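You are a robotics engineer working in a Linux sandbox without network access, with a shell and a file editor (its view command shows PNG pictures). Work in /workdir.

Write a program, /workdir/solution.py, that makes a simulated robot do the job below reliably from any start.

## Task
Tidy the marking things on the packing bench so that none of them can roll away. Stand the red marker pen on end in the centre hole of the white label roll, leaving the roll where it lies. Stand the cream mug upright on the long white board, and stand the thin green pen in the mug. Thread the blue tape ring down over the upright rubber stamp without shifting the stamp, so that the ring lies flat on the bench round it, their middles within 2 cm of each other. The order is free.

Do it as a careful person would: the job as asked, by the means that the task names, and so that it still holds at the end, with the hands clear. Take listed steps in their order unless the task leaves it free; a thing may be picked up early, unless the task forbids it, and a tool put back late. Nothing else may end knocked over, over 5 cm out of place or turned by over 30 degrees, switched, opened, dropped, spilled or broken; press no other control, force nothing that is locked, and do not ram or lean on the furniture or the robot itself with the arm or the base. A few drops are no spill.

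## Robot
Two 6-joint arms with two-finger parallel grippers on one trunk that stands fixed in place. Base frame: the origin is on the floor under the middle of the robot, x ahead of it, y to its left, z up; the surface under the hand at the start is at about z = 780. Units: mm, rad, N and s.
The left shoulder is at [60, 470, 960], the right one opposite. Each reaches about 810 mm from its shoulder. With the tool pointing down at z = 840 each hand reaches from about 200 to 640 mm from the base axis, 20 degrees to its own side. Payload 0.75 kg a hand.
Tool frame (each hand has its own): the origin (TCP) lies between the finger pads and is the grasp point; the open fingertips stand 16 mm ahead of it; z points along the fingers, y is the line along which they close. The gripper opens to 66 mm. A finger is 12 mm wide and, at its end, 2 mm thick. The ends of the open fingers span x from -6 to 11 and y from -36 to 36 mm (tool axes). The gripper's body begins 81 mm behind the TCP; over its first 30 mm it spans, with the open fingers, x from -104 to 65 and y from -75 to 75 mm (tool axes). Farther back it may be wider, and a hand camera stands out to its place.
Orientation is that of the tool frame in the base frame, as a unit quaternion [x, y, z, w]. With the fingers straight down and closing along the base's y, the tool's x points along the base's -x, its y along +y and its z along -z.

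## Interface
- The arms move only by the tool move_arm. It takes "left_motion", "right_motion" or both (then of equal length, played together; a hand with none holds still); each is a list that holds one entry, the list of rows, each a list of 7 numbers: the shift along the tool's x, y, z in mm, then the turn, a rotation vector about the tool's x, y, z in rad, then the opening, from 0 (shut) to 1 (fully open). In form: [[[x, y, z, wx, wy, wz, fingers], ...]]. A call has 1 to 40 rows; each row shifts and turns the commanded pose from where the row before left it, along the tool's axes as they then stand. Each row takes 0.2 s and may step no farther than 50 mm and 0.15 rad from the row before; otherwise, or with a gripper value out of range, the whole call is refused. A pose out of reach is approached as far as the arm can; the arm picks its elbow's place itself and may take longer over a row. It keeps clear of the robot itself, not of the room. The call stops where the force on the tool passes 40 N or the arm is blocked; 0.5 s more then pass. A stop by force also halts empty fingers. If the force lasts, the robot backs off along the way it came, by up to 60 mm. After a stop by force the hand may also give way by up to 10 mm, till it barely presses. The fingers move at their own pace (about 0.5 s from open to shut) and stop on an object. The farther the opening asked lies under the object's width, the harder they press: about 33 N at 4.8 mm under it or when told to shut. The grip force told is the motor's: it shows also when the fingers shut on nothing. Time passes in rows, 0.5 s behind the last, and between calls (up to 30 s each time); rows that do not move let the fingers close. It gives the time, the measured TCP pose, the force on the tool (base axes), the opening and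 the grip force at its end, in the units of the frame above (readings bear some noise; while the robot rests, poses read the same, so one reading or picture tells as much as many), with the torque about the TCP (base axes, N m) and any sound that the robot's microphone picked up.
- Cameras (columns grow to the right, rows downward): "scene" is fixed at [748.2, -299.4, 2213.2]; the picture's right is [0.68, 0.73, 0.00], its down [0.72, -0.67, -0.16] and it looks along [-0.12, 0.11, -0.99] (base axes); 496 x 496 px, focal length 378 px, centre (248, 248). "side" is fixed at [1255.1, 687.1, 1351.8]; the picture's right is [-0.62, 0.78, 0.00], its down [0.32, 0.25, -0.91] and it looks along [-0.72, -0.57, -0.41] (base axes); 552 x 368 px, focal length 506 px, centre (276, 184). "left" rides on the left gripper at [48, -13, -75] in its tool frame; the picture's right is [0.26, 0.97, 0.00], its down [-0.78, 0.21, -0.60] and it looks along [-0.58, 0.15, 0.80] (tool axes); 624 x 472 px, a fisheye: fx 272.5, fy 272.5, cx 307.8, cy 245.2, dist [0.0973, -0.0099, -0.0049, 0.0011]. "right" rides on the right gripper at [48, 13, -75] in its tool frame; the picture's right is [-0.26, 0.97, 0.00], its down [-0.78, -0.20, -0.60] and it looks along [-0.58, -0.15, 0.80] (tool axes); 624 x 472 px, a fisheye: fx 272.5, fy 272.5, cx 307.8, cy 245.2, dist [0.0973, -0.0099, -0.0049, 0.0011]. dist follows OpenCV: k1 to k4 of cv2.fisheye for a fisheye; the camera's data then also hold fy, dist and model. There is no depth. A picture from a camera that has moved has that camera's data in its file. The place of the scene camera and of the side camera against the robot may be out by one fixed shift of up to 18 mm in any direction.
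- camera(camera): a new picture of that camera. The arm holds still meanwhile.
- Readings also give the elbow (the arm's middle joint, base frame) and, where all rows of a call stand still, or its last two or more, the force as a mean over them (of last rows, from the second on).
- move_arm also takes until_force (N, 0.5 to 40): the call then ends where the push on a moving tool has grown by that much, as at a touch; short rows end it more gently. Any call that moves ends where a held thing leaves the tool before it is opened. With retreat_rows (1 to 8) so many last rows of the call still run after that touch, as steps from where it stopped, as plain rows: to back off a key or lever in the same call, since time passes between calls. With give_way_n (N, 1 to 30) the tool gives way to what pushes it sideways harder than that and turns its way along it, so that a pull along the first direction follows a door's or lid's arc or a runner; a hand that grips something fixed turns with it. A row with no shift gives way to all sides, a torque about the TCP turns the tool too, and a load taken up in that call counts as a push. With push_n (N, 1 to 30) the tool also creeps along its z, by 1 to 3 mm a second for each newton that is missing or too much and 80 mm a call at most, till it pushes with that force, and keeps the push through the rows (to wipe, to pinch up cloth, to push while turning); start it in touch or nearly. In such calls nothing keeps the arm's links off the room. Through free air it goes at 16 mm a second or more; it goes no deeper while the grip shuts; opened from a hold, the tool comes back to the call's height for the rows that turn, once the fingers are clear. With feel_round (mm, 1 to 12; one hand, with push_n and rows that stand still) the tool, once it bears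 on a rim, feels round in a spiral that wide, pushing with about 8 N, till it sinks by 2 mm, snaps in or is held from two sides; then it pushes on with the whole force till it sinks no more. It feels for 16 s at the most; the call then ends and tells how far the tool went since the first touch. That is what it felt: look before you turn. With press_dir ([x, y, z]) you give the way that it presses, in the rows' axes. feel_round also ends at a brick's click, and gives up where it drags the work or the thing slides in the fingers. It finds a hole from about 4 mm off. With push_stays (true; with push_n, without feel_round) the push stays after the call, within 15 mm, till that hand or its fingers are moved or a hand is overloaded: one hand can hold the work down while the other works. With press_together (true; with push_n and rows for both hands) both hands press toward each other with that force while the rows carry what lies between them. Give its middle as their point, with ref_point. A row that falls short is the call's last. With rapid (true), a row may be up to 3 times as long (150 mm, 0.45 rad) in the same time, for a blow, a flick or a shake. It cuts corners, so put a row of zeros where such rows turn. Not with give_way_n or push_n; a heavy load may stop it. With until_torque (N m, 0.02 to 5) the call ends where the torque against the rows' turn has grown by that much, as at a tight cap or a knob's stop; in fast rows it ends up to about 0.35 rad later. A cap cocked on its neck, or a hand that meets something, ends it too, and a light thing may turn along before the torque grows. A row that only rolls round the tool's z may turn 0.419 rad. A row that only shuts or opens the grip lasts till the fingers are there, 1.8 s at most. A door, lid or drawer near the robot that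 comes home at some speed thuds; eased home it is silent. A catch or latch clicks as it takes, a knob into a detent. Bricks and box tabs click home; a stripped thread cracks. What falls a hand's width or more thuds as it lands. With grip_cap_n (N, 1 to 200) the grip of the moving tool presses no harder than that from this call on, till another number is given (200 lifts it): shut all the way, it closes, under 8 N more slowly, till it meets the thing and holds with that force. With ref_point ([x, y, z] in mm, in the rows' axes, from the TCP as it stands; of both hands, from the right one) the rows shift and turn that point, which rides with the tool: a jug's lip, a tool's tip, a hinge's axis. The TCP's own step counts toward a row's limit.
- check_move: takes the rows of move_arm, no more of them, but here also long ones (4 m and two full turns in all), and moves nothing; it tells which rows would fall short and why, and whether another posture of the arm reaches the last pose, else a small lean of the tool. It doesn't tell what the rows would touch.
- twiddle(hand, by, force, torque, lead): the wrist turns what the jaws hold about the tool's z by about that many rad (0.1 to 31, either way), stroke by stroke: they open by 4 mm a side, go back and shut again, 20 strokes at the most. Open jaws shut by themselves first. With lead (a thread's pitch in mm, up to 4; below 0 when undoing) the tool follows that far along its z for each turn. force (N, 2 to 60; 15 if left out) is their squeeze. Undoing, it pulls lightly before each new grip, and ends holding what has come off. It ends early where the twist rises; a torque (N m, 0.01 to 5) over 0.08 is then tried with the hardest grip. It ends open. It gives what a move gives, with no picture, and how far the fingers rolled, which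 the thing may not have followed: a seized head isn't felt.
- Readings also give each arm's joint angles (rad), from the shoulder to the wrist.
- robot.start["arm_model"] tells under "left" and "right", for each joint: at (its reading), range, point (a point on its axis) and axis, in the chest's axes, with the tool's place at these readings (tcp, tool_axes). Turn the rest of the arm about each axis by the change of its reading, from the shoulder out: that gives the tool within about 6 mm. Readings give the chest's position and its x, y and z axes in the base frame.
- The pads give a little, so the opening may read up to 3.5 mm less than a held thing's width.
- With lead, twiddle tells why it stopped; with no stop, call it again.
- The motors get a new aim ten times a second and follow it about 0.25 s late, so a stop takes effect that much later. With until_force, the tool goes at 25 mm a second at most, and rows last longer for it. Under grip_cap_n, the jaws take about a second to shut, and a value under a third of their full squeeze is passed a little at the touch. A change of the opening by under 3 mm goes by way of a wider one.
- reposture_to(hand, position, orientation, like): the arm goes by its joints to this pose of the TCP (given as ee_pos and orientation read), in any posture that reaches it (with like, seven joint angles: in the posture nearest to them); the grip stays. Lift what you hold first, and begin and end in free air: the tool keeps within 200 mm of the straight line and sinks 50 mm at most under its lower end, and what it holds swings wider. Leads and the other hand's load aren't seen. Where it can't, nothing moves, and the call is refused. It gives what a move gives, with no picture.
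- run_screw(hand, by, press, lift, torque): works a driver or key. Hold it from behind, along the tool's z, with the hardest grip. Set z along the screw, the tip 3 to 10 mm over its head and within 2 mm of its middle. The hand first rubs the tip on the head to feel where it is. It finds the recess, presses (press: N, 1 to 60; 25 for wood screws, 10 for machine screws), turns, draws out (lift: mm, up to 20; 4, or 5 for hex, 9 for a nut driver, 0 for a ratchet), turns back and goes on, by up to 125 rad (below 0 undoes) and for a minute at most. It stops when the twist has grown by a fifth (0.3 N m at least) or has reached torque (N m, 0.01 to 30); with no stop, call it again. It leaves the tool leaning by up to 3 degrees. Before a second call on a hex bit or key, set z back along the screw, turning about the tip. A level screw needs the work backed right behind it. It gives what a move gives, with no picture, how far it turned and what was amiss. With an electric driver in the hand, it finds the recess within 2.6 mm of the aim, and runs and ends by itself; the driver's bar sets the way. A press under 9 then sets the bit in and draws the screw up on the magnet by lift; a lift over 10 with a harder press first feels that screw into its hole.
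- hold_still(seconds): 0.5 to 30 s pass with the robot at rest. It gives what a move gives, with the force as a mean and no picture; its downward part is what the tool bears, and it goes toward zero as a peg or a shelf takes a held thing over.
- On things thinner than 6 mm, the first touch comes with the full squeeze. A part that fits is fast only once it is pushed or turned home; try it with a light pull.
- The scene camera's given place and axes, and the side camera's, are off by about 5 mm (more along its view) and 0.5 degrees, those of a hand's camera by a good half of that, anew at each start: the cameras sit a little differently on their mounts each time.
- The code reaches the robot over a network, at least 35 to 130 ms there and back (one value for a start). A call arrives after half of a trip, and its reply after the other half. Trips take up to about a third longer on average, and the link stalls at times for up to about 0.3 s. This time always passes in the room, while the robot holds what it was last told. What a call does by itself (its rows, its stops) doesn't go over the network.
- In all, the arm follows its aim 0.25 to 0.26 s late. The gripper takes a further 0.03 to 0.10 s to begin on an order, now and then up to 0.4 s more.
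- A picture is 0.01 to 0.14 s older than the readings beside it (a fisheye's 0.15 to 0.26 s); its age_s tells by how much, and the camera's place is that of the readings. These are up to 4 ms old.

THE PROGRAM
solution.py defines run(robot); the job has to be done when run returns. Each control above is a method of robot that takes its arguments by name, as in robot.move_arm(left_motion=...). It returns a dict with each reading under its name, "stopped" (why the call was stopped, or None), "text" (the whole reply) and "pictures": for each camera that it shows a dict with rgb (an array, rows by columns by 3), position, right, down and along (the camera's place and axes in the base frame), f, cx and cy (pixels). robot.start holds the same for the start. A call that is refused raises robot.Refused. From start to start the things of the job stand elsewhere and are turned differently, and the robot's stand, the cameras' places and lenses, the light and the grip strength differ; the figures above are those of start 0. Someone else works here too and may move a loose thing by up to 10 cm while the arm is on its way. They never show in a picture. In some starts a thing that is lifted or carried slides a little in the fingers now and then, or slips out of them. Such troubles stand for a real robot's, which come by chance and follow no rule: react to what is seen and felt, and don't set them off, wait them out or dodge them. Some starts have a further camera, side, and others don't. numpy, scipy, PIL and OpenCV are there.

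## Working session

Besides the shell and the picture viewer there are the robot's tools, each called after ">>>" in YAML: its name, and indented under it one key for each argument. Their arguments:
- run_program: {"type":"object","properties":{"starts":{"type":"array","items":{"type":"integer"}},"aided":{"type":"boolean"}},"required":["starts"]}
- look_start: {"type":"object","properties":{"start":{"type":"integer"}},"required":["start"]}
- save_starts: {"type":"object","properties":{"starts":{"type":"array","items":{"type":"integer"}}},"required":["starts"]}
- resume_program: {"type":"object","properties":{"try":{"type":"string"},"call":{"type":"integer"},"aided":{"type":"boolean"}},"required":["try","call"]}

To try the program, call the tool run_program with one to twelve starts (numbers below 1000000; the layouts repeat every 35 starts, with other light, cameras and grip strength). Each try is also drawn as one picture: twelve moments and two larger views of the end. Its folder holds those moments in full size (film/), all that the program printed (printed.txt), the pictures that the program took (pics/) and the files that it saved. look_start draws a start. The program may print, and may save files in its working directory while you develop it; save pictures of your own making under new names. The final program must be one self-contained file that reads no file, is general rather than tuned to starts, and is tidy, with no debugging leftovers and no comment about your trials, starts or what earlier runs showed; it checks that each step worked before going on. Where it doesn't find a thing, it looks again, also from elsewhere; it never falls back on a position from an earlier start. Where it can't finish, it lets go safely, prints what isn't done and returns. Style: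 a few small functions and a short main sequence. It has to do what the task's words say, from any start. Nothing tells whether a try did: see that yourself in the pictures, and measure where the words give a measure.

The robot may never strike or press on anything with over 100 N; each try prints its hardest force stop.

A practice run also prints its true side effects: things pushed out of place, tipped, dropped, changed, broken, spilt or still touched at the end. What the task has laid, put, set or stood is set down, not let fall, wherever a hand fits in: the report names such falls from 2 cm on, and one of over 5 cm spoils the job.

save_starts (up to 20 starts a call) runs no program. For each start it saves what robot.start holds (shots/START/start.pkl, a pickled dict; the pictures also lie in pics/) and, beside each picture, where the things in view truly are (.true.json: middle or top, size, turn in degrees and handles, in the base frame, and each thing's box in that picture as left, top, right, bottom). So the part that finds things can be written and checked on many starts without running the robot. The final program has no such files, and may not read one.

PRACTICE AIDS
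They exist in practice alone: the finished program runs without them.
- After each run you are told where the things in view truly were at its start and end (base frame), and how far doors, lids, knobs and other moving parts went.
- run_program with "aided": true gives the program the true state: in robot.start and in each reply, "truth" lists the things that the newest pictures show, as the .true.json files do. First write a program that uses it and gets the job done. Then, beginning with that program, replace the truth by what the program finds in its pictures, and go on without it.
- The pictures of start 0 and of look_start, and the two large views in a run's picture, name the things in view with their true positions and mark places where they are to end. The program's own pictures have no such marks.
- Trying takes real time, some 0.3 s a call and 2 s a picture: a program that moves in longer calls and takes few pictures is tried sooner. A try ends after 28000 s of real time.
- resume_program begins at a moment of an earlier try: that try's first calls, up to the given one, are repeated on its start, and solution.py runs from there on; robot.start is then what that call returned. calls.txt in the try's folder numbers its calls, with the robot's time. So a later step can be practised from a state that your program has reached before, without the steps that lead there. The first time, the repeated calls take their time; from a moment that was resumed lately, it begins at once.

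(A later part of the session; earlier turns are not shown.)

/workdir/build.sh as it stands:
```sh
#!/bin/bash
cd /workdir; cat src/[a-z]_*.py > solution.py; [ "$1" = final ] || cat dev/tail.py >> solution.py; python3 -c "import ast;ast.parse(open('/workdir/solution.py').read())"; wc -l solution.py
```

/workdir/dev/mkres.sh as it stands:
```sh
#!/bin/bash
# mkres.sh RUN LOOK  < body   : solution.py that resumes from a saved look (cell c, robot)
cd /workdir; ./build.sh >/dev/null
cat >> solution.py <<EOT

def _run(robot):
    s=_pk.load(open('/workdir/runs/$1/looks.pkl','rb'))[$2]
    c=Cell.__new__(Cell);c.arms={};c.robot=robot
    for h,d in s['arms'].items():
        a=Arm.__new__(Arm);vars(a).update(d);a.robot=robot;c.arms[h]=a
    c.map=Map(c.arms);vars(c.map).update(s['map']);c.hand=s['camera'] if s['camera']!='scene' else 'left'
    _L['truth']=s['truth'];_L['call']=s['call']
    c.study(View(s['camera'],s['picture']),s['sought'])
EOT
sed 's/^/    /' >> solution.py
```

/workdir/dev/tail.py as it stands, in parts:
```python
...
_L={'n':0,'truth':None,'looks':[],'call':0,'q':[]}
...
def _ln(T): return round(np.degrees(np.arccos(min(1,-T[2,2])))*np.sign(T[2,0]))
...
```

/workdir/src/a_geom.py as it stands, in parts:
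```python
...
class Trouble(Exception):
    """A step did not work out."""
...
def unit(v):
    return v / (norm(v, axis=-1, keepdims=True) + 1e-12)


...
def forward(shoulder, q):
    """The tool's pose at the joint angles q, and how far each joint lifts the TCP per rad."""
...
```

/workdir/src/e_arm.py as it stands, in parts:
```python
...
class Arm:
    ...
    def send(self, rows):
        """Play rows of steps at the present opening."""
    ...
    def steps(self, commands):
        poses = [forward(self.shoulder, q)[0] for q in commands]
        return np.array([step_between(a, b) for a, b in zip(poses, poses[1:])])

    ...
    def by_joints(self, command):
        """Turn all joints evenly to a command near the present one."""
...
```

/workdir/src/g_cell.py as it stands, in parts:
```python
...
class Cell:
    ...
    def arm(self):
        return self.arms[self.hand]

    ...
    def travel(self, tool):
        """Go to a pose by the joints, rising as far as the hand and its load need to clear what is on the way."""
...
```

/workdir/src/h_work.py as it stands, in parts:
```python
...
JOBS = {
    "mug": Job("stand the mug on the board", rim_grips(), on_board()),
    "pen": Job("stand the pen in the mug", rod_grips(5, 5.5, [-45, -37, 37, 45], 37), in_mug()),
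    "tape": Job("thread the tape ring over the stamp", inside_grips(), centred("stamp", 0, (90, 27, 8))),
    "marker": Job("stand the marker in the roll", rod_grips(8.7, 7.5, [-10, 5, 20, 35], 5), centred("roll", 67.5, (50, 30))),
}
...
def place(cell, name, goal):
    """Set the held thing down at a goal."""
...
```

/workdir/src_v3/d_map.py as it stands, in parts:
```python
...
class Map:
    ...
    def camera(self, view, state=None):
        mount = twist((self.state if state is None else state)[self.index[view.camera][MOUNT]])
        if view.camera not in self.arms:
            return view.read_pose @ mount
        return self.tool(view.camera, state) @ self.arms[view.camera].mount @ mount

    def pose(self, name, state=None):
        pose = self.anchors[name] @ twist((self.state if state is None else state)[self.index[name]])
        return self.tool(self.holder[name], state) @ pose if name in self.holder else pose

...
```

>>> resume_program:
  try: "017_start9"
  call: 22

```text
start 9: the program ran to its end; ended at 187 s after 127 calls; force stops 26, the hardest at 40 N; side effects: mug is still touched; picture: runs/018_start9/film.png
truly, at the start (base frame, mm): marker pen middle [339.0, 114.0, 789.0], turned -87.0 degrees; large label roll middle [410.0, 100.0, 801.0], turned -90.0 degrees; mug middle [275.0, 420.0, 827.0], turned 167.0 degrees; stop board middle [732.0, 127.0, 789.0], turned 150.0 degrees; pen middle [255.0, -4.0, 785.0], turned 87.0 degrees; masking tape middle [304.0, -269.0, 792.0], turned 167.0 degrees; packing bench top top [550.0, -390.0, 780.0], turned -90.0 degrees; rubber stamp middle [414.0, -161.0, 819.0], turned -90.0 degrees; backing paper strip middle [485.0, 50.0, 780.0], its own corners [[457.0,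 132.0, 780.0], [484.0, -36.0, 781.0], [513.0, -32.0, 781.0], [487.0, 136.0, 780.0]], 100% lying open
truly, at the end (base frame, mm): marker pen middle [339.0, 114.0, 789.0], turned -87.0 degrees; large label roll middle [410.0, 100.0, 801.0], turned -90.0 degrees; mug middle [692.0, 91.0, 846.0], turned -76.0 degrees; stop board middle [732.0, 127.0, 789.0], turned 150.0 degrees; pen middle [255.0, -4.0, 785.0], turned 87.0 degrees; masking tape middle [304.0, -269.0, 792.0], turned 167.0 degrees; packing bench top top [550.0, -390.0, 780.0], turned -90.0 degrees; backing paper strip middle [485.0, 50.0, 780.0], its own corners [[457.0, 132.0, 780.0], [484.0, -36.0, 781.0], [513.0, -32.0, 781.0], [487.0, 136.0, 780.0]], 100% lying open; bulb box flap middle [914.0, -21.0, 804.0], turned to 0.0 degrees (shut 0.0, open 150.0); bulb box flap middle [901.0, -78.0, 804.0], turned to 0.0 degrees (shut 0.0, open 150.0); bulb box middle [962.0, -23.0, 807.0], turned -93.0 degrees; bulb box middle [949.0, -80.0, 807.0], turned -93.0 degrees; bulb box flap middle [903.0, -139.0, 804.0], turned to 0.0 degrees (shut 0.0, open 150.0); bulb box middle [951.0, -141.0, 807.0], turned -94.0 degrees; bulb box flap middle [892.0, -196.0, 804.0], turned to 0.0 degrees (shut 0.0, open 150.0); rubber stamp middle [414.0, -161.0, 819.0], turned -90.0 degrees
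truly, parts that move: bulb box flap turns from 0 (shut) to 150 (open) degrees: 0 at the start, 0 to 0 on the way, 0 at the end; bulb box flap turns from 0 (shut) to 150 (open) degrees: 0 at the start, 0 to 0 on the way, 0 at the end; bulb box flap turns from 0 (shut) to 150 (open) degrees: 0 at the start, 0 to 0 on the way, 0 at the end; bulb box flap turns from 0 (shut) to 150 (open) degrees: 0 at the start, 0 to 0 on the way, 0 at the end; bulb box flap turns from 0 (shut) to 150 (open) degrees: 0 at the start, 0 to 0 on the way, 0 at the end
picks None
```

```bash
cd /workdir; cat runs/018_start9/exp.txt
```

```text
J 0 -59.0 39 ( -30, -4) -> (  38, -6) dq [-3. 26.] e [-76.   2.] q-j [-0. -1.] q3 0.738 0.9 
J 0 59.0 -39 (  38, -6) -> ( -30, -5) dq [ -2. -19.] e [-15. -18.] q-j [-0.  1.] q3 0.719 1.0 
J 0 -59.0 39 ( -30, -5) -> (  37, -6) dq [ 0. 19.] e [-74.   2.] q-j [ 1. -2.] q3 0.738 0.8 
J 0 59.0 -39 (  37, -6) -> ( -30, -4) dq [  2. -19.] e [-17. -18.] q-j [-2.  2.] q3 0.719 0.8 
J 0 -94.0 109 ( -31, -4) -> ( -13, -2) dq [-6. 85.] e [ 0. -1.] q-j [ 0. -1.] q3 0.801 1.2 stopped (left ha
J 0 94.0 -109 ( -13, -2) -> ( -29,  4) dq [ 88. -92.] e [  6. -18.] q-j [-1. -0.] q3 0.709 0.9 
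J 0 -94.0 109 ( -29,  4) -> (  30,  2) dq [-53.  90.] e [-35.   1.] q-j [ 1. -3.] q3 0.799 0.9 
J 0 94.0 -109 (  30,  2) -> ( -29,  5) dq [ 49. -85.] e [ 10. -23.] q-j [-0.  1.] q3 0.714 0.8 
J 0 -194.0 309 (  17,-16) -> ( -28, -4) dq [-3.  5.] e [-1.  2.] q-j [-1.  2.] q3 0.714 0.8 stopped (left ha
J 0 194.0 -309 ( -28, -4) -> ( -22, 14) dq [ 155. -281.] e [ 38. -26.] q-j [-34.  67.] q3 0.433 1.0 
J 0 -194.0 309 ( -22, 14) -> (  31,  9) dq [-143.  270.] e [-13.  13.] q-j [-0.  1.] q3 0.703 1.1 
J 0 194.0 -309 (  31,  9) -> ( -23, 12) dq [ 155. -295.] e [26. -1.] q-j [-45.  92.] q3 0.408 1.1 
R 2 -59.0 39 ( -21, -3) -> (  34, -5) dq [-27.  42.] e [-33.  -2.] q-j [0. 2.] q3 0.744 1.0 
R 2 59.0 -39 (  34, -5) -> ( -32, -2) dq [ 18. -32.] e [ 8. -9.] q-j [ 1. -1.] q3 0.712 1.0 
R 2 -59.0 39 ( -32, -2) -> (  35, -5) dq [-12.  23.] e [-39.   7.] q-j [-1. -1.] q3 0.735 0.9 
R 2 59.0 -39 (  35, -5) -> ( -32, -2) dq [ 15. -28.] e [ 5. -4.] q-j [ 1. -1.] q3 0.707 1.0 
R 2 -94.0 109 (  25,-13) -> ( -28, -3) dq [-9. 23.] e [ 1. -3.] q-j [ 1. -3.] q3 0.73 0.8 stopped in row 2
R 2 94.0 -109 ( -28, -3) -> ( -28,  5) dq [  71. -119.] e [24.  7.] q-j [-1.  3.] q3 0.611 1.0 
R 2 -94.0 109 ( -28,  5) -> (  33,  2) dq [-48.  89.] e [-22.  27.] q-j [-1. -1.] q3 0.7 0.9 
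R 2 94.0 -109 (  33,  2) -> ( -28,  4) dq [  62. -117.] e [10. 35.] q-j [-0.  3.] q3 0.583 1.1 
R 2 -194.0 309 ( -17, -3) -> (  29, -4) dq [-160.  301.] e [-34.   8.] q-j [-1. -1.] q3 1.004 1.0 
R 2 194.0 -309 (  29, -4) -> ( -31, -3) dq [ 148. -297.] e [12. -4.] q-j [ 1. -1.] q3 0.707 0.9 
R 2 -194.0 309 ( -31, -3) -> (  29, -2) dq [-152.  291.] e [-30.  14.] q-j [-1.  3.] q3 0.998 1.1 
R 2 194.0 -309 (  29, -2) -> ( -31, -2) dq [ 149. -282.] e [ 15. -13.] q-j [ 0. -1.] q3 0.716 1.0 
R 8 -59.0 39 (  28,-10) -> ( -26, -3) dq [ 0. -1.] e [-0.  0.] q-j [-0.  0.] q3 0.709 0.9 stopped in row 2
R 8 59.0 -39 ( -26, -3) -> ( -30,  7) dq [ 29. -37.] e [30. -2.] q-j [ 1. -1.] q3 0.672 2.1 
R 8 -59.0 39 ( -30,  7) -> (  29, -1) dq [-14.  24.] e [-15.  13.] q-j [ 1. -2.] q3 0.696 2.2 
R 8 59.0 -39 (  29, -1) -> ( -29,  6) dq [ 21. -36.] e [23. 10.] q-j [-0.  2.] q3 0.66 2.1 
R 8 -94.0 109 ( -23, -3) -> (  36, -4) dq [-58. 103.] e [-34.   3.] q-j [ 1. -3.] q3 0.808 2.2 
R 8 94.0 -109 (  36, -4) -> ( -34, -4) dq [ 52. -94.] e [  8. -12.] q-j [ 1. -4.] q3 0.714 2.1 
R 8 -94.0 109 ( -34, -4) -> (  34, -4) dq [-52.  92.] e [-34.   5.] q-j [-0.  3.] q3 0.806 2.2 
R 8 94.0 -109 (  34, -4) -> ( -32, -3) dq [ 51. -90.] e [  9. -14.] q-j [-1. -1.] q3 0.716 2.1 
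R 8 -194.0 309 (  10,-14) -> ( -33, -3) dq [-9. 12.] e [-1.  0.] q-j [-1.  0.] q3 0.726 0.9 stopped in row 2
R 8 194.0 -309 ( -33, -3) -> ( -27,  5) dq [ 187. -342.] e [ 6. 33.] q-j [-57. 116.] q3 0.384 2.2 
R 8 -194.0 309 ( -27,  5) -> (  33,  2) dq [-162.  312.] e [-26.  30.] q-j [-1.  4.] q3 0.696 2.1 
R 8 194.0 -309 (  33,  2) -> ( -27,  6) dq [ 167. -319.] e [ 1. 40.] q-j [-62. 123.] q3 0.377 2.2 
R 1 6 0 (  30, -7) -> (  39, -4) dq [-3.  2.] e [-70.   1.] q-j [-0. -1.] q3 0.7 0.8 
R 1 6 0 (  39, -4) -> (  13, -6) dq [0. 2.] e [-64.  -1.] q-j [-0. -2.] q3 0.702 0.7 
R 1 6 0 (  13, -6) -> (  25, -4) dq [-2.  0.] e [-56.  -1.] q-j [ 1. -2.] q3 0.702 0.8 
R 1 6 0 (  25, -4) -> (  28, -2) dq [0. 1.] e [-50.  -2.] q-j [-1.  2.] q3 0.703 0.7 
R 1 6 0 (  28, -2) -> (  15, -3) dq [0. 0.] e [-44.  -2.] q-j [-1.  4.] q3 0.703 0.8 
R 1 6 0 (  15, -3) -> (  12, -2) dq [0. 0.] e [-38.  -2.] q-j [-0.  1.] q3 0.703 0.7 
R 1 6 0 (  12, -2) -> (   8,  0) dq [0. 0.] e [-32.  -2.] q-j [ 1. -3.] q3 0.703 0.8 
R 1 6 0 (   8,  0) -> (  -7, -0) dq [0. 0.] e [-26.  -2.] q-j [ 1. -1.] q3 0.703 0.8 
R 1 6 0 (  -7, -0) -> (   9,  3) dq [0. 6.] e [-20.  -8.] q-j [-1.  1.] q3 0.709 0.7 
R 1 6 0 (   9,  3) -> (  -6,  1) dq [0. 1.] e [-14.  -9.] q-j [ 1. -1.] q3 0.71 0.9 
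R 1 6 0 (  -6,  1) -> ( -10,  2) dq [7. 0.] e [-15.  -9.] q-j [-0.  2.] q3 0.71 0.7 
R 1 6 0 ( -10,  2) -> ( -13,  1) dq [7. 0.] e [-16.  -9.] q-j [-1.  4.] q3 0.71 0.8 
R 1 0 3 ( -13,  1) -> (   6,  2) dq [0. 6.] e [-16. -12.] q-j [-1.  0.] q3 0.716 0.7 
R 1 0 3 (   6,  2) -> (   2,  2) dq [0. 0.] e [-16.  -9.] q-j [ 1. -1.] q3 0.716 0.8 
R 1 0 3 (   2,  2) -> (   0,  2) dq [0. 0.] e [-16.  -6.] q-j [-1.  2.] q3 0.716 0.8 
R 1 0 3 (   0,  2) -> (   7,  2) dq [0. 7.] e [-16. -10.] q-j [-1.  4.] q3 0.723 0.7 
R 1 0 3 (   7,  2) -> (   5,  3) dq [2. 1.] e [-18.  -8.] q-j [-2.  2.] q3 0.724 0.8 
R 1 0 3 (   5,  3) -> (   2,  2) dq [0. 0.] e [-18.  -5.] q-j [-0. -1.] q3 0.724 0.7 
R 1 0 3 (   2,  2) -> (   5,  4) dq [0. 0.] e [-18.  -2.] q-j [-0.  0.] q3 0.724 0.8 
R 1 0 3 (   5,  4) -> (  -1,  3) dq [0. 2.] e [-18.  -1.] q-j [-1.  3.] q3 0.726 0.7 
R 1 0 -3 (  -1,  3) -> (   7,  2) dq [0. 4.] e [-18.  -8.] q-j [ 0. -1.] q3 0.73 0.8 
R 1 0 -3 (   7,  2) -> ( -12, -1) dq [2. 0.] e [-20. -11.] q-j [-1.  0.] q3 0.73 0.7 
R 1 0 -3 ( -12, -1) -> ( -15, -2) dq [0. 0.] e [-20. -14.] q-j [-1. -0.] q3 0.73 0.8 
R 1 0 -3 ( -15, -2) -> ( -17, -2) dq [0. 0.] e [-20. -17.] q-j [ 0. -4.] q3 0.73 0.8 
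R 1 0 -3 ( -17, -2) -> ( -13, -2) dq [0. 0.] e [-20. -20.] q-j [-0. -3.] q3 0.73 0.7 
R 1 0 -3 ( -13, -2) -> ( -29, -4) dq [ 0. -2.] e [-20. -21.] q-j [ 0. -0.] q3 0.728 0.8 
R 1 0 -3 ( -29, -4) -> ( -31, -4) dq [ 1. -7.] e [-21. -17.] q-j [ 1. -1.] q3 0.721 0.7 
R 1 0 -3 ( -31, -4) -> ( -33, -3) dq [ 0. -7.] e [-21. -13.] q-j [-1.  5.] q3 0.714 0.8 
R 1 0 -3 ( -33, -3) -> ( -22, -4) dq [0. 0.] e [-21. -16.] q-j [-1.  5.] q3 0.714 0.7 
R 1 0 -3 ( -22, -4) -> ( -26, -5) dq [0. 0.] e [-21. -19.] q-j [1. 0.] q3 0.714 0.8 
R 1 0 -3 ( -26, -5) -> ( -32, -4) dq [ 2. -7.] e [-23. -15.] q-j [ 1. -3.] q3 0.707 0.7 
R 1 0 -3 ( -32, -4) -> ( -33, -3) dq [ 0. -5.] e [-23. -13.] q-j [-0. -1.] q3 0.702 0.8 
R 1 -6 0 ( -33, -3) -> ( -19, -4) dq [ 0. -2.] e [-29. -11.] q-j [1. 0.] q3 0.7 0.8 
R 1 -6 0 ( -19, -4) -> ( -14, -5) dq [0. 0.] e [-35. -11.] q-j [-0.  2.] q3 0.7 0.7 
R 1 -6 0 ( -14, -5) -> (  -5, -6) dq [0. 0.] e [-41. -11.] q-j [-1.  3.] q3 0.7 0.8 
R 1 -6 0 (  -5, -6) -> (   5, -6) dq [0. 0.] e [-47. -11.] q-j [-0.  1.] q3 0.7 0.8 
R 1 -6 0 (   5, -6) -> (  10, -6) dq [0. 0.] e [-53. -11.] q-j [-1.  2.] q3 0.7 0.7 
R 1 -6 0 (  10, -6) -> (  10, -8) dq [0. 0.] e [-59. -11.] q-j [ 1. -2.] q3 0.7 0.8 
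R 1 -6 0 (  10, -8) -> (  13, -9) dq [0. 0.] e [-65. -11.] q-j [-1. -1.] q3 0.7 0.8 
R 1 -6 0 (  13, -9) -> (  19, -8) dq [-2.  0.] e [-69. -11.] q-j [0. 0.] q3 0.7 0.7 
R 1 -6 0 (  19, -8) -> (  12,-11) dq [-1.  0.] e [-74. -11.] q-j [ 1. -3.] q3 0.7 0.8 
R 1 -6 0 (  12,-11) -> (  23,-11) dq [-2.  0.] e [-78. -11.] q-j [-1. -0.] q3 0.7 0.7 
R 1 -6 0 (  23,-11) -> (  26,-11) dq [-2.  0.] e [-82. -11.] q-j [-0.  0.] q3 0.7 0.8 
R 1 -6 0 (  26,-11) -> ( -28, -3) dq [ 0. -2.] e [-1.  0.] q-j [-1.  0.] q3 0.698 1.0 stopped in row 1
R 1 -6 0 ( -28, -3) -> ( -10, -3) dq [0. 0.] e [-7.  0.] q-j [ 1. -3.] q3 0.698 0.8 
R 1 -6 0 ( -10, -3) -> (  17, -2) dq [0. 4.] e [-13.  -4.] q-j [-2.  4.] q3 0.702 0.7 
R 1 0 3 (  17, -2) -> (   7, -4) dq [0. 1.] e [-13.  -2.] q-j [-0. -1.] q3 0.703 0.9 
R 1 0 3 (   7, -4) -> (  13, -1) dq [0. 0.] e [-13.   1.] q-j [-1.  0.] q3 0.703 0.7 
R 1 0 3 (  13, -1) -> (  18, -0) dq [-2.  2.] e [-11.   2.] q-j [ 3. -2.] q3 0.705 0.8 
R 1 0 3 (  18, -0) -> (   9,  1) dq [0. 2.] e [-11.   3.] q-j [ 3. -5.] q3 0.707 0.8 
R 1 0 3 (   9,  1) -> (  23,  1) dq [0. 5.] e [-11.   1.] q-j [ 1. -2.] q3 0.712 0.7 
R 1 0 3 (  23,  1) -> (  13,  0) dq [0. 0.] e [-11.   4.] q-j [ 2. -4.] q3 0.712 0.8 
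R 1 0 3 (  13,  0) -> (  15,  0) dq [0. 0.] e [-11.   7.] q-j [-0.  1.] q3 0.712 0.7 
R 1 0 3 (  15,  0) -> (  12, -0) dq [0. 0.] e [-11.  10.] q-j [-1.  4.] q3 0.712 0.8 
R 1 0 3 (  12, -0) -> (  22,  2) dq [0. 4.] e [-11.   9.] q-j [-0.  2.] q3 0.716 0.7 
R 1 0 3 (  22,  2) -> (  29,  4) dq [0. 7.] e [-11.   5.] q-j [ 0. -2.] q3 0.723 0.8 
R 1 0 3 (  29,  4) -> (  28,  3) dq [-1.  0.] e [-10.   8.] q-j [ 1. -2.] q3 0.723 0.7 
R 1 0 3 (  28,  3) -> (  19,  1) dq [0. 0.] e [-10.  11.] q-j [ 1. -2.] q3 0.723 0.8 
```

```bash
cd /workdir; dev/mkres.sh 017_start9 7 <<'EOF'
A=c.arm
q0=np.array([-0.48,0.80,0.74,0.07,0.73,-0.08])
c.travel(forward(A.shoulder,q0)[0])
out=open('exp.txt','w')
d=unit((A.pose[:3,3]-A.shoulder)*[1,1,0])
def fr(): F=np.array(A.reply['left_contact_force']);return f"({F@d:4.0f},{F[2]:3.0f})"
def go(kind,d2,d3,n=3):
    j0=np.array(A.reply['left_joint angles']);t0=A.reply['time_s']
    cmd=A.command+np.array([0,d2,d3,0,-d2-d3,0])*1e-3
    if kind=='J': s=A.by_joints(cmd)
    else:
        rows=A.steps(np.linspace(A.command,cmd,n+1));A.command=cmd;s=A.send(rows)
    j=np.array(A.reply['left_joint angles'])
    _print(kind,n,d2,d3,fr(),'dq',((j-j0)[[1,3]]*1e3).round(),'e',((A.command[1:3]-j[[1,3]])*1e3).round(),'q',j[1],j[3],A.pose[2,3],(s or '')[:16],file=out,flush=True)
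    return s
for k in range(3): go('R',15,0,1)
for k in range(20): go('R',-15,0,1)
for k in range(10): go('R',15,0,1)
for k in range(3):
    go('R',-120,0,6);go('R',120,0,6)
go('R',-120,0,2);go('R',120,0,2)
go('R',-120,-60,6);go('R',120,60,6)
go('J',-120,0);go('J',120,0)
for k in range(8): go('R',-15,0,1)
EOF
```

```text
(no output)
```

>>> resume_program:
  try: "017_start9"
  call: 22

```text
start 9: the program ran to its end; ended at 116 s after 58 calls; force stops 1, the hardest at 40 N; side effects: mug is still touched; picture: runs/019_start9/film.png
truly, at the start (base frame, mm): marker pen middle [339.0, 114.0, 789.0], turned -87.0 degrees; large label roll middle [410.0, 100.0, 801.0], turned -90.0 degrees; mug middle [275.0, 420.0, 827.0], turned 167.0 degrees; stop board middle [732.0, 127.0, 789.0], turned 150.0 degrees; pen middle [255.0, -4.0, 785.0], turned 87.0 degrees; masking tape middle [304.0, -269.0, 792.0], turned 167.0 degrees; packing bench top top [550.0, -390.0, 780.0], turned -90.0 degrees; rubber stamp middle [414.0, -161.0, 819.0], turned -90.0 degrees; backing paper strip middle [485.0, 50.0, 780.0], its own corners [[457.0, 132.0, 780.0], [484.0, -36.0, 781.0], [513.0, -32.0, 781.0], [487.0, 136.0, 780.0]], 100% lying open
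truly, at the end (base frame, mm): marker pen middle [339.0, 114.0, 789.0], turned -87.0 degrees; large label roll middle [410.0, 100.0, 801.0], turned -90.0 degrees; mug middle [655.0, 114.0, 946.0], turned -76.0 degrees; stop board middle [732.0, 127.0, 789.0], turned 150.0 degrees; pen middle [255.0, -4.0, 785.0], turned 87.0 degrees; masking tape middle [304.0, -269.0, 792.0], turned 167.0 degrees; packing bench top top [550.0, -390.0, 780.0], turned -90.0 degrees; backing paper strip middle [485.0, 50.0, 780.0], its own corners [[457.0, 132.0, 780.0], [484.0, -36.0, 781.0], [513.0, -32.0, 781.0], [487.0, 136.0, 780.0]], 100% lying open; bulb box flap middle [914.0, -21.0, 804.0], turned to 0.0 degrees (shut 0.0, open 150.0); bulb box flap middle [901.0, -78.0, 804.0], turned to 0.0 degrees (shut 0.0, open 150.0); bulb box middle [962.0, -23.0, 807.0], turned -93.0 degrees; bulb box middle [949.0, -80.0, 807.0], turned -93.0 degrees; bulb box flap middle [903.0, -139.0, 804.0], turned to 0.0 degrees (shut 0.0, open 150.0)
truly, parts that move: bulb box flap turns from 0 (shut) to 150 (open) degrees: 0 at the start, 0 to 0 on the way, 0 at the end; bulb box flap turns from 0 (shut) to 150 (open) degrees: 0 at the start, 0 to 0 on the way, 0 at the end; bulb box flap turns from 0 (shut) to 150 (open) degrees: 0 at the start, 0 to 0 on the way, 0 at the end; bulb box flap turns from 0 (shut) to 150 (open) degrees: 0 at the start, 0 to 0 on the way, 0 at the end; bulb box flap turns from 0 (shut) to 150 (open) degrees: 0 at the start, 0 to 0 on the way, 0 at the end
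picks None
```

```bash
cd /workdir; cat runs/019_start9/exp.txt
```

```text
R 1 15 0 ( -11, -0) dq [12. -4.] e [-12. -12.] q 0.838 0.703 991.9 
R 1 15 0 ( -12, -1) dq [17. -1.] e [-14. -11.] q 0.855 0.702 982.2 
R 1 15 0 ( -23, -4) dq [19. -2.] e [-18.  -9.] q 0.874 0.7 971.7 
R 1 -15 0 ( -17, -7) dq [ 0. -2.] e [-33.  -7.] q 0.874 0.698 970.8 
R 1 -15 0 (  -2, -7) dq [0. 0.] e [-48.  -7.] q 0.874 0.698 968.9 
R 1 -15 0 (  -1,-11) dq [0. 0.] e [-63.  -7.] q 0.874 0.698 966.7 
R 1 -15 0 (  20, -8) dq [-7.  0.] e [-71.  -7.] q 0.867 0.698 970.4 
R 1 -15 0 (  26, -4) dq [-19.   0.] e [-67.  -7.] q 0.848 0.698 981.4 
R 1 -15 0 (  37, -1) dq [-14.   4.] e [-68. -11.] q 0.834 0.702 988.6 
R 1 -15 0 (  20, -6) dq [-14.   0.] e [-69. -11.] q 0.82 0.702 996.3 
R 1 -15 0 (  18, -7) dq [-14.   0.] e [-70. -11.] q 0.806 0.702 1004.4 
R 1 -15 0 (  14, -8) dq [-12.  -6.] e [-73.  -5.] q 0.794 0.696 1012.2 
R 1 -15 0 (  27, -1) dq [-21.   2.] e [-67.  -7.] q 0.773 0.698 1025.2 
R 1 -15 0 (  13, -7) dq [-21.   4.] e [-61. -11.] q 0.752 0.702 1034.0 
R 1 -15 0 (  17, -6) dq [-10.   0.] e [-66. -11.] q 0.742 0.702 1039.2 
R 1 -15 0 (  13, -7) dq [-14.   0.] e [-67. -11.] q 0.728 0.702 1046.3 
R 1 -15 0 (  21, -2) dq [-18.   1.] e [-64. -12.] q 0.71 0.703 1057.1 
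R 1 -15 0 (  21, -2) dq [-15.   0.] e [-64. -12.] q 0.695 0.703 1064.9 
R 1 -15 0 (  20, -3) dq [-16.   0.] e [-63. -12.] q 0.679 0.703 1073.2 
R 1 -15 0 (   7,-10) dq [-11.   0.] e [-67. -12.] q 0.668 0.703 1078.2 
R 1 -15 0 (   4,-11) dq [-15.   0.] e [-67. -12.] q 0.653 0.703 1086.4 
R 1 -15 0 (   4,-11) dq [-16.  -1.] e [-66. -11.] q 0.637 0.702 1095.0 
R 1 -15 0 (  21,  0) dq [-17.   0.] e [-64. -11.] q 0.62 0.702 1105.6 
R 1 15 0 (  15,  1) dq [-2.  0.] e [-47. -11.] q 0.618 0.702 1107.5 
R 1 15 0 (  17,  6) dq [0. 0.] e [-32. -11.] q 0.618 0.702 1110.0 
R 1 15 0 (  -5, -2) dq [0. 1.] e [-17. -12.] q 0.618 0.703 1111.1 
R 1 15 0 ( -29,-14) dq [14. -1.] e [-16. -11.] q 0.632 0.702 1104.9 
R 1 15 0 ( -22, -8) dq [16. -4.] e [-17.  -7.] q 0.648 0.698 1096.9 
R 1 15 0 ( -14, -4) dq [12.  0.] e [-14.  -7.] q 0.66 0.698 1090.2 
R 1 15 0 ( -12, -4) dq [14.  0.] e [-13.  -7.] q 0.674 0.698 1083.2 
R 1 15 0 (   5,  3) dq [19.  2.] e [-17.  -9.] q 0.693 0.7 1073.6 
R 1 15 0 (   4,  4) dq [7. 3.] e [ -9. -12.] q 0.7 0.703 1069.6 
R 1 15 0 (  -2,  2) dq [14.  6.] e [ -8. -18.] q 0.714 0.709 1061.1 
R 6 -120 0 (   3,-11) dq [-60. -11.] e [-68.  -7.] q 0.654 0.698 1086.2 
R 6 120 0 (  -7, -0) dq [67. -2.] e [-15.  -5.] q 0.721 0.696 1059.6 
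R 6 -120 0 (   6,-10) dq [-67.   4.] e [-68.  -9.] q 0.654 0.7 1086.3 
R 6 120 0 (  -1,  2) dq [62.  2.] e [-10. -11.] q 0.716 0.702 1060.8 
R 6 -120 0 (   5,-10) dq [-65.   0.] e [-65. -11.] q 0.651 0.702 1087.1 
R 6 120 0 (   2,  4) dq [68. -2.] e [-13.  -9.] q 0.719 0.7 1060.2 
R 2 -120 0 (   5, -9) dq [-68.   2.] e [-65. -11.] q 0.651 0.702 1087.6 
R 2 120 0 (  -9, -2) dq [70. -2.] e [-15.  -9.] q 0.721 0.7 1057.5 
R 6 -120 -60 (   3,-11) dq [-60. -68.] e [-75.  -1.] q 0.661 0.632 1102.8 
R 6 120 60 (   5,  4) dq [72. 45.] e [-27.  14.] q 0.733 0.677 1059.8 
J 3 -120 0 (  -4, -2) dq [-16.  23.] e [-1.  4.] q 0.717 0.7 1050.1 stopped (left ha
J 3 120 0 (   3,  3) dq [136.   0.] e [-17.   4.] q 0.853 0.7 970.7 
R 1 -15 0 (  13,  0) dq [0. 5.] e [-32.  -1.] q 0.853 0.705 967.8 
R 1 -15 0 (  16, -2) dq [0. 9.] e [-47. -10.] q 0.853 0.714 963.3 
R 1 -15 0 (  17, -7) dq [0. 0.] e [-62. -10.] q 0.853 0.714 961.0 
R 1 -15 0 (  12, -9) dq [-5.  0.] e [-72. -10.] q 0.848 0.714 963.5 
R 1 -15 0 (  15, -7) dq [-17.   0.] e [-70. -10.] q 0.831 0.714 973.7 
R 1 -15 0 (  26, -4) dq [-19.   0.] e [-66. -10.] q 0.812 0.714 984.2 
R 1 -15 0 (  21, -6) dq [-14.   0.] e [-67. -10.] q 0.798 0.714 991.3 
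R 1 -15 0 (  21, -4) dq [-13.   0.] e [-69. -10.] q 0.785 0.714 998.1 
```

```bash
cd /workdir; for r in runs/00[4-9]* runs/01[0-3]*; do [ -f $r/log.txt ] && grep -E '^#[0-9]+ t=' $r/log.txt | grep -B1 "passed its limit" | sed -e "s#^#${r:5} #" -e 's/ (.*//' -e 's/<[a-z]*>\///g' -e 's/ gf=[^ ]*//' -e 's/ t=[^ ]*//' -e 's/\.[0-9]//g' -e 's/stopped in row/STOP/' | grep -v -- '--$' | head -8; done | cut -c1-150
```

```text
007_start2 #13 l attempt/place/lower/travel n=38 p=[739, 208, 929] F=[4, -3, 1] w=5  
007_start2 #15 l lower/inspect/look_at/travel n=9 p=[717, 197, 906] F=[-21, 12, 2] w=5 STOP 5
007_start2 #16 l lower/inspect/look_at/travel n=10 p=[715, 196, 908] F=[-20, 11, 1] w=5 STOP 5
007_start2 #17 l lower/inspect/look_at/travel n=10 p=[711, 194, 906] F=[-20, 12, 1] w=5 STOP 5
007_start2 #18 l lower/inspect/look_at/travel n=10 p=[704, 187, 912] F=[-21, 12, 0] w=5 STOP 6
007_start2 #19 l attempt/recover/move n=7 p=[706, 188, 926] F=[16, -8, -18] w=5  
007_start2 #20 l recover/place/lower/travel n=18 p=[699, 186, 921] F=[-18, 12, -2] w=5 STOP 3
007_start2 #21 l recover/place/lower/travel n=19 p=[696, 183, 918] F=[-18, 12, -3] w=5 STOP 5
007_start9 #29 l attempt/place/lower/travel n=36 p=[657, 61, 909] F=[3, -3, 3] w=5  
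007_start9 #31 l lower/inspect/look_at/travel n=9 p=[657, 83, 898] F=[-27, 13, -1] w=5 STOP 5
007_start9 #32 l lower/inspect/look_at/travel n=9 p=[660, 91, 900] F=[-23, 11, -1] w=5 STOP 5
007_start9 #33 l lower/inspect/look_at/travel n=9 p=[659, 94, 899] F=[-24, 12, -1] w=5 STOP 5
007_start9 #34 l lower/inspect/look_at/travel n=9 p=[660, 97, 902] F=[-26, 13, -2] w=5 STOP 5
007_start9 #35 l attempt/recover/move n=7 p=[660, 97, 915] F=[20, -10, -17] w=5  
007_start9 #36 l recover/place/lower/travel n=17 p=[652, 93, 911] F=[-25, 12, -4] w=5 STOP 4
007_start9 #37 l recover/place/lower/travel n=18 p=[648, 93, 908] F=[-17, 9, -2] w=5 STOP 5
011_start17 #31 l pick/approach/move n=4 p=[246, 72, 798] F=[-2, 0, 23] w=34  
011_start17 #33 l attempt/pick/grip n=2 p=[247, 74, 798] F=[-2, 3, -1] w=22 STOP 1
011_start19 #16 l place/lower/move n=11 p=[674, 113, 908] F=[-12, 8, 3] w=3  
011_start19 #18 l lower/settle/move n=11 p=[667, 104, 912] F=[-16, 12, -1] w=3 STOP 7
011_start19 #19 l lower/settle/move n=11 p=[669, 106, 915] F=[-16, 13, -0] w=3 STOP 7
011_start19 #20 l lower/settle/move n=11 p=[668, 107, 918] F=[-16, 14, -0] w=3 STOP 7
011_start19 #21 l lower/settle/move n=10 p=[666, 105, 918] F=[-17, 14, -0] w=3 STOP 7
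011_start19 #22 l empty_hand/move n=9 p=[666, 102, 941] F=[1, -1, -7] w=3  
011_start19 #23 l empty_hand/place/lower/travel n=16 p=[655, 98, 940] F=[-9, 8, 0] w=3 STOP 5
011_start19 #24 l empty_hand/place/lower/travel n=17 p=[657, 99, 943] F=[-17, 14, -2] w=3 STOP 5
011_start9 #24 l is_done/inspect/look_at/travel n=14 p=[615, 156, 1039] F=[3, -1, 6] w=28  
011_start9 #26 r look_at/use/park/travel n=18 p=[455, -230, 796] F=[19, 7, -0] w=65 STOP 11
011_start9 #28 r prepare/inspect/look_at/travel n=16 p=[586, -194, 819] F=[-5, -1, 2] w=65  ['right hand out of reach, approached as far as the arm ca
011_start9 #32 r prepare/inspect/look_at/travel n=19 p=[597, -240, 801] F=[-20, -8, 1] w=65 STOP 7
011_start9 #46 r prepare/inspect/look_at/travel n=7 p=[557, -283, 799] F=[-18, -8, 6] w=30  
011_start9 #48 r pick/approach/travel n=10 p=[566, -286, 799] F=[-2, -2, 2] w=30 STOP 5
011_start9 #66 r approach/settle/move n=18 p=[402, -151, 803] F=[-12, -5, 15] w=29  
011_start9 #68 r pick/approach/move n=18 p=[360, -168, 803] F=[-9, -7, 0] w=30 STOP 9
013_start14 #111 l pick/approach/move n=5 p=[303, 319, 794] F=[-0, 1, 14] w=41  
013_start14 #113 l attempt/pick/grip n=2 p=[299, 320, 794] F=[-4, 1, 2] w=27 STOP 1
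013_start37 #18 l lower/settle/move n=11 p=[699, 237, 903] F=[-6, 2, 18] w=3  
013_start37 #19 l lower/settle/move n=7 p=[694, 238, 881] F=[27, -10, 7] w=4 STOP 7
013_start9 #20 l place/lower/travel n=39 p=[663, 69, 912] F=[1, -0, 2] w=5  
013_start9 #22 l place/lower/move n=12 p=[662, 70, 906] F=[-16, 10, -2] w=5 STOP 7
013_start9 #23 l place/lower/move n=12 p=[662, 70, 903] F=[-18, 11, -3] w=5 STOP 6
013_start9 #24 l place/lower/move n=12 p=[663, 70, 903] F=[-12, 7, -2] w=5 STOP 6
013_start9 #25 l place/lower/move n=12 p=[662, 70, 896] F=[-8, 5, -1] w=5 STOP 5
013_start9 #26 l empty_hand/rise/move n=8 p=[661, 71, 893] F=[-12, 8, -3] w=5 STOP 5
013_start9 #27 l empty_hand/rise/move n=8 p=[660, 72, 910] F=[-20, 13, -4] w=5 STOP 8
013_start9 #28 l empty_hand/rise/move n=7 p=[660, 72, 907] F=[-19, 13, -3] w=5 STOP 5
```

```bash
cd /workdir; for r in runs/00[7-9]* runs/01[0-3]* runs/017*; do echo "${r:5}: $(grep -E '^#[0-9]+ t=|^PLAN (left|right) board' $r/log.txt | head -40 | awk '/^PLAN/{if(!g){match($0,/lean [-0-9]+/);l=substr($0,RSTART,RLENGTH);match($0,/grip \[[^]]*\]/);p=substr($0,RSTART,RLENGTH)};next} /pick\/grip/{if(!g){g=1;match($0,/gf=[0-9.]+/);printf "%s %s %s",l,p,substr($0,RSTART,RLENGTH)}} /let_go/{if(g)exit} g{match($0,/ w=[0-9.]+/);printf "%s",substr($0,RSTART,RLENGTH)}' | cut -c1-130)"; done; python3 dev/log.py 013_start37 60 400 | grep -E "\*" | cut -c1-150
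```

```text
007_start1: lean -30 grip [-36.   6.  90.] gf=33.4 w=5.8 w=5.8 w=5.8 w=5.8 w=5.8 w=5.8 w=5.8 w=5.8 w=5.8 w=5.8 w=5.8 w=5.8
007_start11: lean -40 grip [-36.  -5.  91.] gf=27.0 w=6.2 w=6.2 w=5.0 w=5.0 w=5.0 w=5.0 w=5.0 w=5.0
007_start2: lean -60 grip [-37.  -4.  94.] gf=31.1 w=9.2 w=5.5 w=5.5 w=5.5 w=5.5 w=5.5 w=5.5 w=5.5 w=5.5 w=5.5 w=5.5 w=5.5
007_start3: lean -15 grip [-22. -29.  88.] gf=24.8 w=5.4 w=5.1 w=5.1 w=5.1 w=5.1 w=5.1 w=5.1 w=5.1
007_start4: lean -30 grip [-32. -19.  90.] gf=32.1 w=5.1 w=5.1 w=5.1 w=5.1 w=5.1 w=5.1
007_start9: lean -60 grip [-36.   8.  94.] gf=27.9 w=9.5 w=0.0
008_start10: 
008_start11: 
009_start0: 
009_start10: 
010_start10: 
010_start12: 
011_start17: lean -55 grip [-36.   2.  99.] gf=33.1 w=5.0 w=5.0 w=5.0 w=5.0 w=4.8
011_start19: lean -60 grip [-19. -30. 100.] gf=32.9 w=6.2 w=5.1 w=3.7 w=3.7 w=3.7 w=3.7 w=3.7 w=3.7 w=3.7 w=3.7 w=3.7 w=3.7 w=3.7 w=3.7
011_start2: lean -60 grip [-34. -11. 100.] gf=31.4 w=3.8 w=3.8 w=3.6 w=3.6 w=3.6
011_start9: lean -60 grip [-36.   2. 100.] gf=28.2 w=6.2 w=5.1 w=4.3 w=4.3 w=4.3
012_start9: 
013_start14: lean -30 grip [ 18. -31.  89.] gf=23.9 w=5.6 w=5.6 w=0.0
013_start19: lean -45 grip [-28. -23.  94.] gf=33.1 w=6.8 w=6.8 w=6.8 w=6.8 w=6.6
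013_start37: lean -45 grip [18. 31. 94.] gf=23.3 w=5.6 w=5.6 w=3.6 w=3.6 w=3.9 w=4.2 w=4.5 w=4.5 w=5.6
013_start5: lean -40 grip [ 18. -31.  92.] gf=32.5 w=5.9 w=5.9 w=5.9 w=5.9 w=5.9
013_start7: lean -40 grip [18. 31. 92.] gf=24.0 w=5.3 w=5.3 w=5.3 w=5.1 w=5.1 w=5.1
013_start9: lean -50 grip [-28. -23.  95.] gf=28.4 w=6.2 w=5.9 w=5.7 w=5.7 w=5.7 w=5.7 w=5.7 w=5.7 w=5.7 w=5.7 w=5.7 w=5.7
017_start14: lean -30 grip [ 18. -31.  89.] gf=24.3 w=5.6 w=5.6 w=5.6 w=5.6 w=5.6 w=5.6 w=5.6 w=5.6 w=4.8 w=4.8 w=4.8
017_start37: lean -45 grip [18. 31. 94.] gf=23.5 w=5.6 w=3.4 w=0.0
017_start9: lean -50 grip [-28.  23.  95.] gf=28.1 w=6.2 w=5.9 w=5.9 w=5.9 w=5.9 w=5.9 w=5.7 w=5.4 w=5.4 w=5.4 w=5.4 w=5.4 w=5.4 w=5.4 w=5.4
#80 LOOK43 right [] f0.6 tape* q1.0 [3.7 4.9 -0.1] tilt 0/0|stamp q1.0 [4.1 7. -0.] tilt 0/0
#82 LOOK44 right [] f0.9 tape* q1.0 [4.2 7.5 0.3] tilt 1/0|stamp q0.86 [4.4 7.1 -0.] tilt 0/0 
#84 LOOK45 right [] f0.88 tape* q1.0 [4.6 7. 0.2] tilt 0/0|stamp q0.94 [4.4 7.1 -0.] tilt 0/0 
#89 LOOK46 right [] fNone tape* q0.99 [4.9 7.1 0.6] tilt 0/0|stamp q0.99 [4.5 7.1 -0.] tilt 0/0 
#92 LOOK47 right [] fNone tape* q1.0 [5. 6.7 0.1] tilt 0/0|stamp q0.99 [4.5 7.1 -0.] tilt 0/0 
#94 LOOK48 right [] fNone tape* q1.0 [4.7 6.6 1.] tilt 0/0|stamp q0.94 [4.5 7.1 -0.1] tilt 0/0 
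#111 LOOK54 left [] f0.67 roll q1.0 [1.7 7. -0.2] tilt 0/0|marker* q1.0 [1. 4.3 -0.5] tilt 89/1
#113 LOOK55 left [] f0.73 marker* q0.91 [1.9 7.2 -1.3] tilt 3/90 
#115 LOOK56 left ['roll'] f0.82 roll q0.88 [1.3 7.1 -0.3] tilt 0/0|marker* q0.92 [-0.8 7.7 -3.3] tilt 18/71
#118 LOOK57 left [] f0.7 marker* q0.96 [1.7 6.1 -0.9] tilt 0/89 
#121 LOOK58 left [] f0.67 roll q0.92 [1.3 7.1 -0.3] tilt 0/0|marker* q0.94 [2.4 6.7 -1.3] tilt 0/89 
#124 LOOK59 left [] f0.6 roll q0.84 [1.3 7.1 -0.3] tilt 0/0|marker* q0.93 [2.3 7.1 -2.2] tilt 1/89 
```

```bash
cd /workdir; cp -r src src_v4; cp src_v3/e_arm.py src/e_arm.py; cp src_v3/g_cell.py src/g_cell.py; cp src_v3/h_work.py src/h_work.py;  dev/mkres.sh 013_start14 7 <<'EOF'
def tr():
    robot.camera(camera='left')
    t=[t for t in _L['truth'] if t['name']=='mug'][0]
    _print(np.round(inv(c.arm.pose)@np.r_[t['centre'],1],1)[:3],t.get('tilt'),c.arm.width,c.arm.pose[:3,3].round(),_ln(c.arm.pose),c.arm.q)
_print([t for t in _L['truth'] if t['name']=='mug'])
send=c.arm.send
def s2(rows):
    for a,b in ((0,6),(6,9),(9,12),(12,14),(14,16),(16,18),(18,20)):
        r=send(rows[a:b]);tr()
        if r: _print(r);break
    raise Trouble('x')
c.arm.send=s2
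try: place(c,'mug',JOBS['mug'].goal)
except Trouble: pass
EOF
```

```text
(no output)
```

>>> resume_program:
  try: "013_start14"
  call: 12
  aided: true

```text
start 14: the program ran to its end; ended at 60 s after 8 calls; force stops 0; side effects: mug tipped; mug was dropped, not set down; mug was let fall 8 cm into its place; picture: runs/020_start14/film.png
truly, at the start (base frame, mm): marker pen middle [300.0, 304.0, 789.0], turned 62.0 degrees; large label roll middle [409.0, 59.0, 801.0], turned 95.0 degrees; mug middle [468.0, 381.0, 827.0], turned -153.0 degrees; stop board middle [645.0, 138.0, 789.0], turned 177.0 degrees; pen middle [297.0, -48.0, 785.0], turned 71.0 degrees; masking tape middle [266.0, -299.0, 792.0], turned -28.0 degrees; packing bench top top [550.0, -390.0, 780.0], turned -90.0 degrees; rubber stamp middle [407.0, -131.0, 819.0], turned -90.0 degrees; backing paper strip middle [485.0, 50.0, 780.0], its own corners [[457.0, 132.0, 780.0], [484.0, -36.0, 781.0], [513.0, -32.0, 781.0], [487.0, 136.0, 780.0]], 100% lying open
truly, at the end (base frame, mm): marker pen middle [300.0, 304.0, 789.0], turned 62.0 degrees; large label roll middle [409.0, 59.0, 801.0], turned 95.0 degrees; mug middle [501.0, 302.0, 811.0], turned -89.0 degrees; stop board middle [645.0, 138.0, 789.0], turned 177.0 degrees; pen middle [297.0, -48.0, 785.0], turned 71.0 degrees; masking tape middle [266.0, -299.0, 792.0], turned -28.0 degrees; packing bench top top [550.0, -390.0, 780.0], turned -90.0 degrees; backing paper strip middle [485.0, 50.0, 780.0], its own corners [[457.0, 132.0, 780.0], [484.0, -36.0, 781.0], [513.0, -32.0, 781.0], [487.0, 136.0, 780.0]], 100% lying open
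[{'name': 'mug', 'centre': [464.0, 381.0, 845.0], 'size': [116.0, 78.0, 95.0], 'yaw': -153.0, 'tilt': 2, 'foot_top_z': [795.0, 895.0], 'handles': [[416.0, 357.0, 854.0]]}]
[ 9.7 28.9 44.3] 9 5.6 [510. 375. 910.] -21 [-0.06  0.49  1.42 -0.35  1.37  1.85]
[ 9.3 27.  44.2] 11 5.6 [551. 340. 917.] -18 [-0.14  0.55  1.28 -0.33  1.28  1.5 ]
[ 57.3 -83.4 126.7] 89 0.0 [579. 309. 953.] -19 [-0.2   0.55  1.16 -0.3   1.26  1.2 ]
[ 63.4 -87.2 129.9] 89 0.0 [582. 306. 959.] -19 [-0.21  0.55  1.14 -0.29  1.26  1.17]
stopped in row 2 (left hand): the held thing left the tool; the commanded pose is now the measured one
picks None
```

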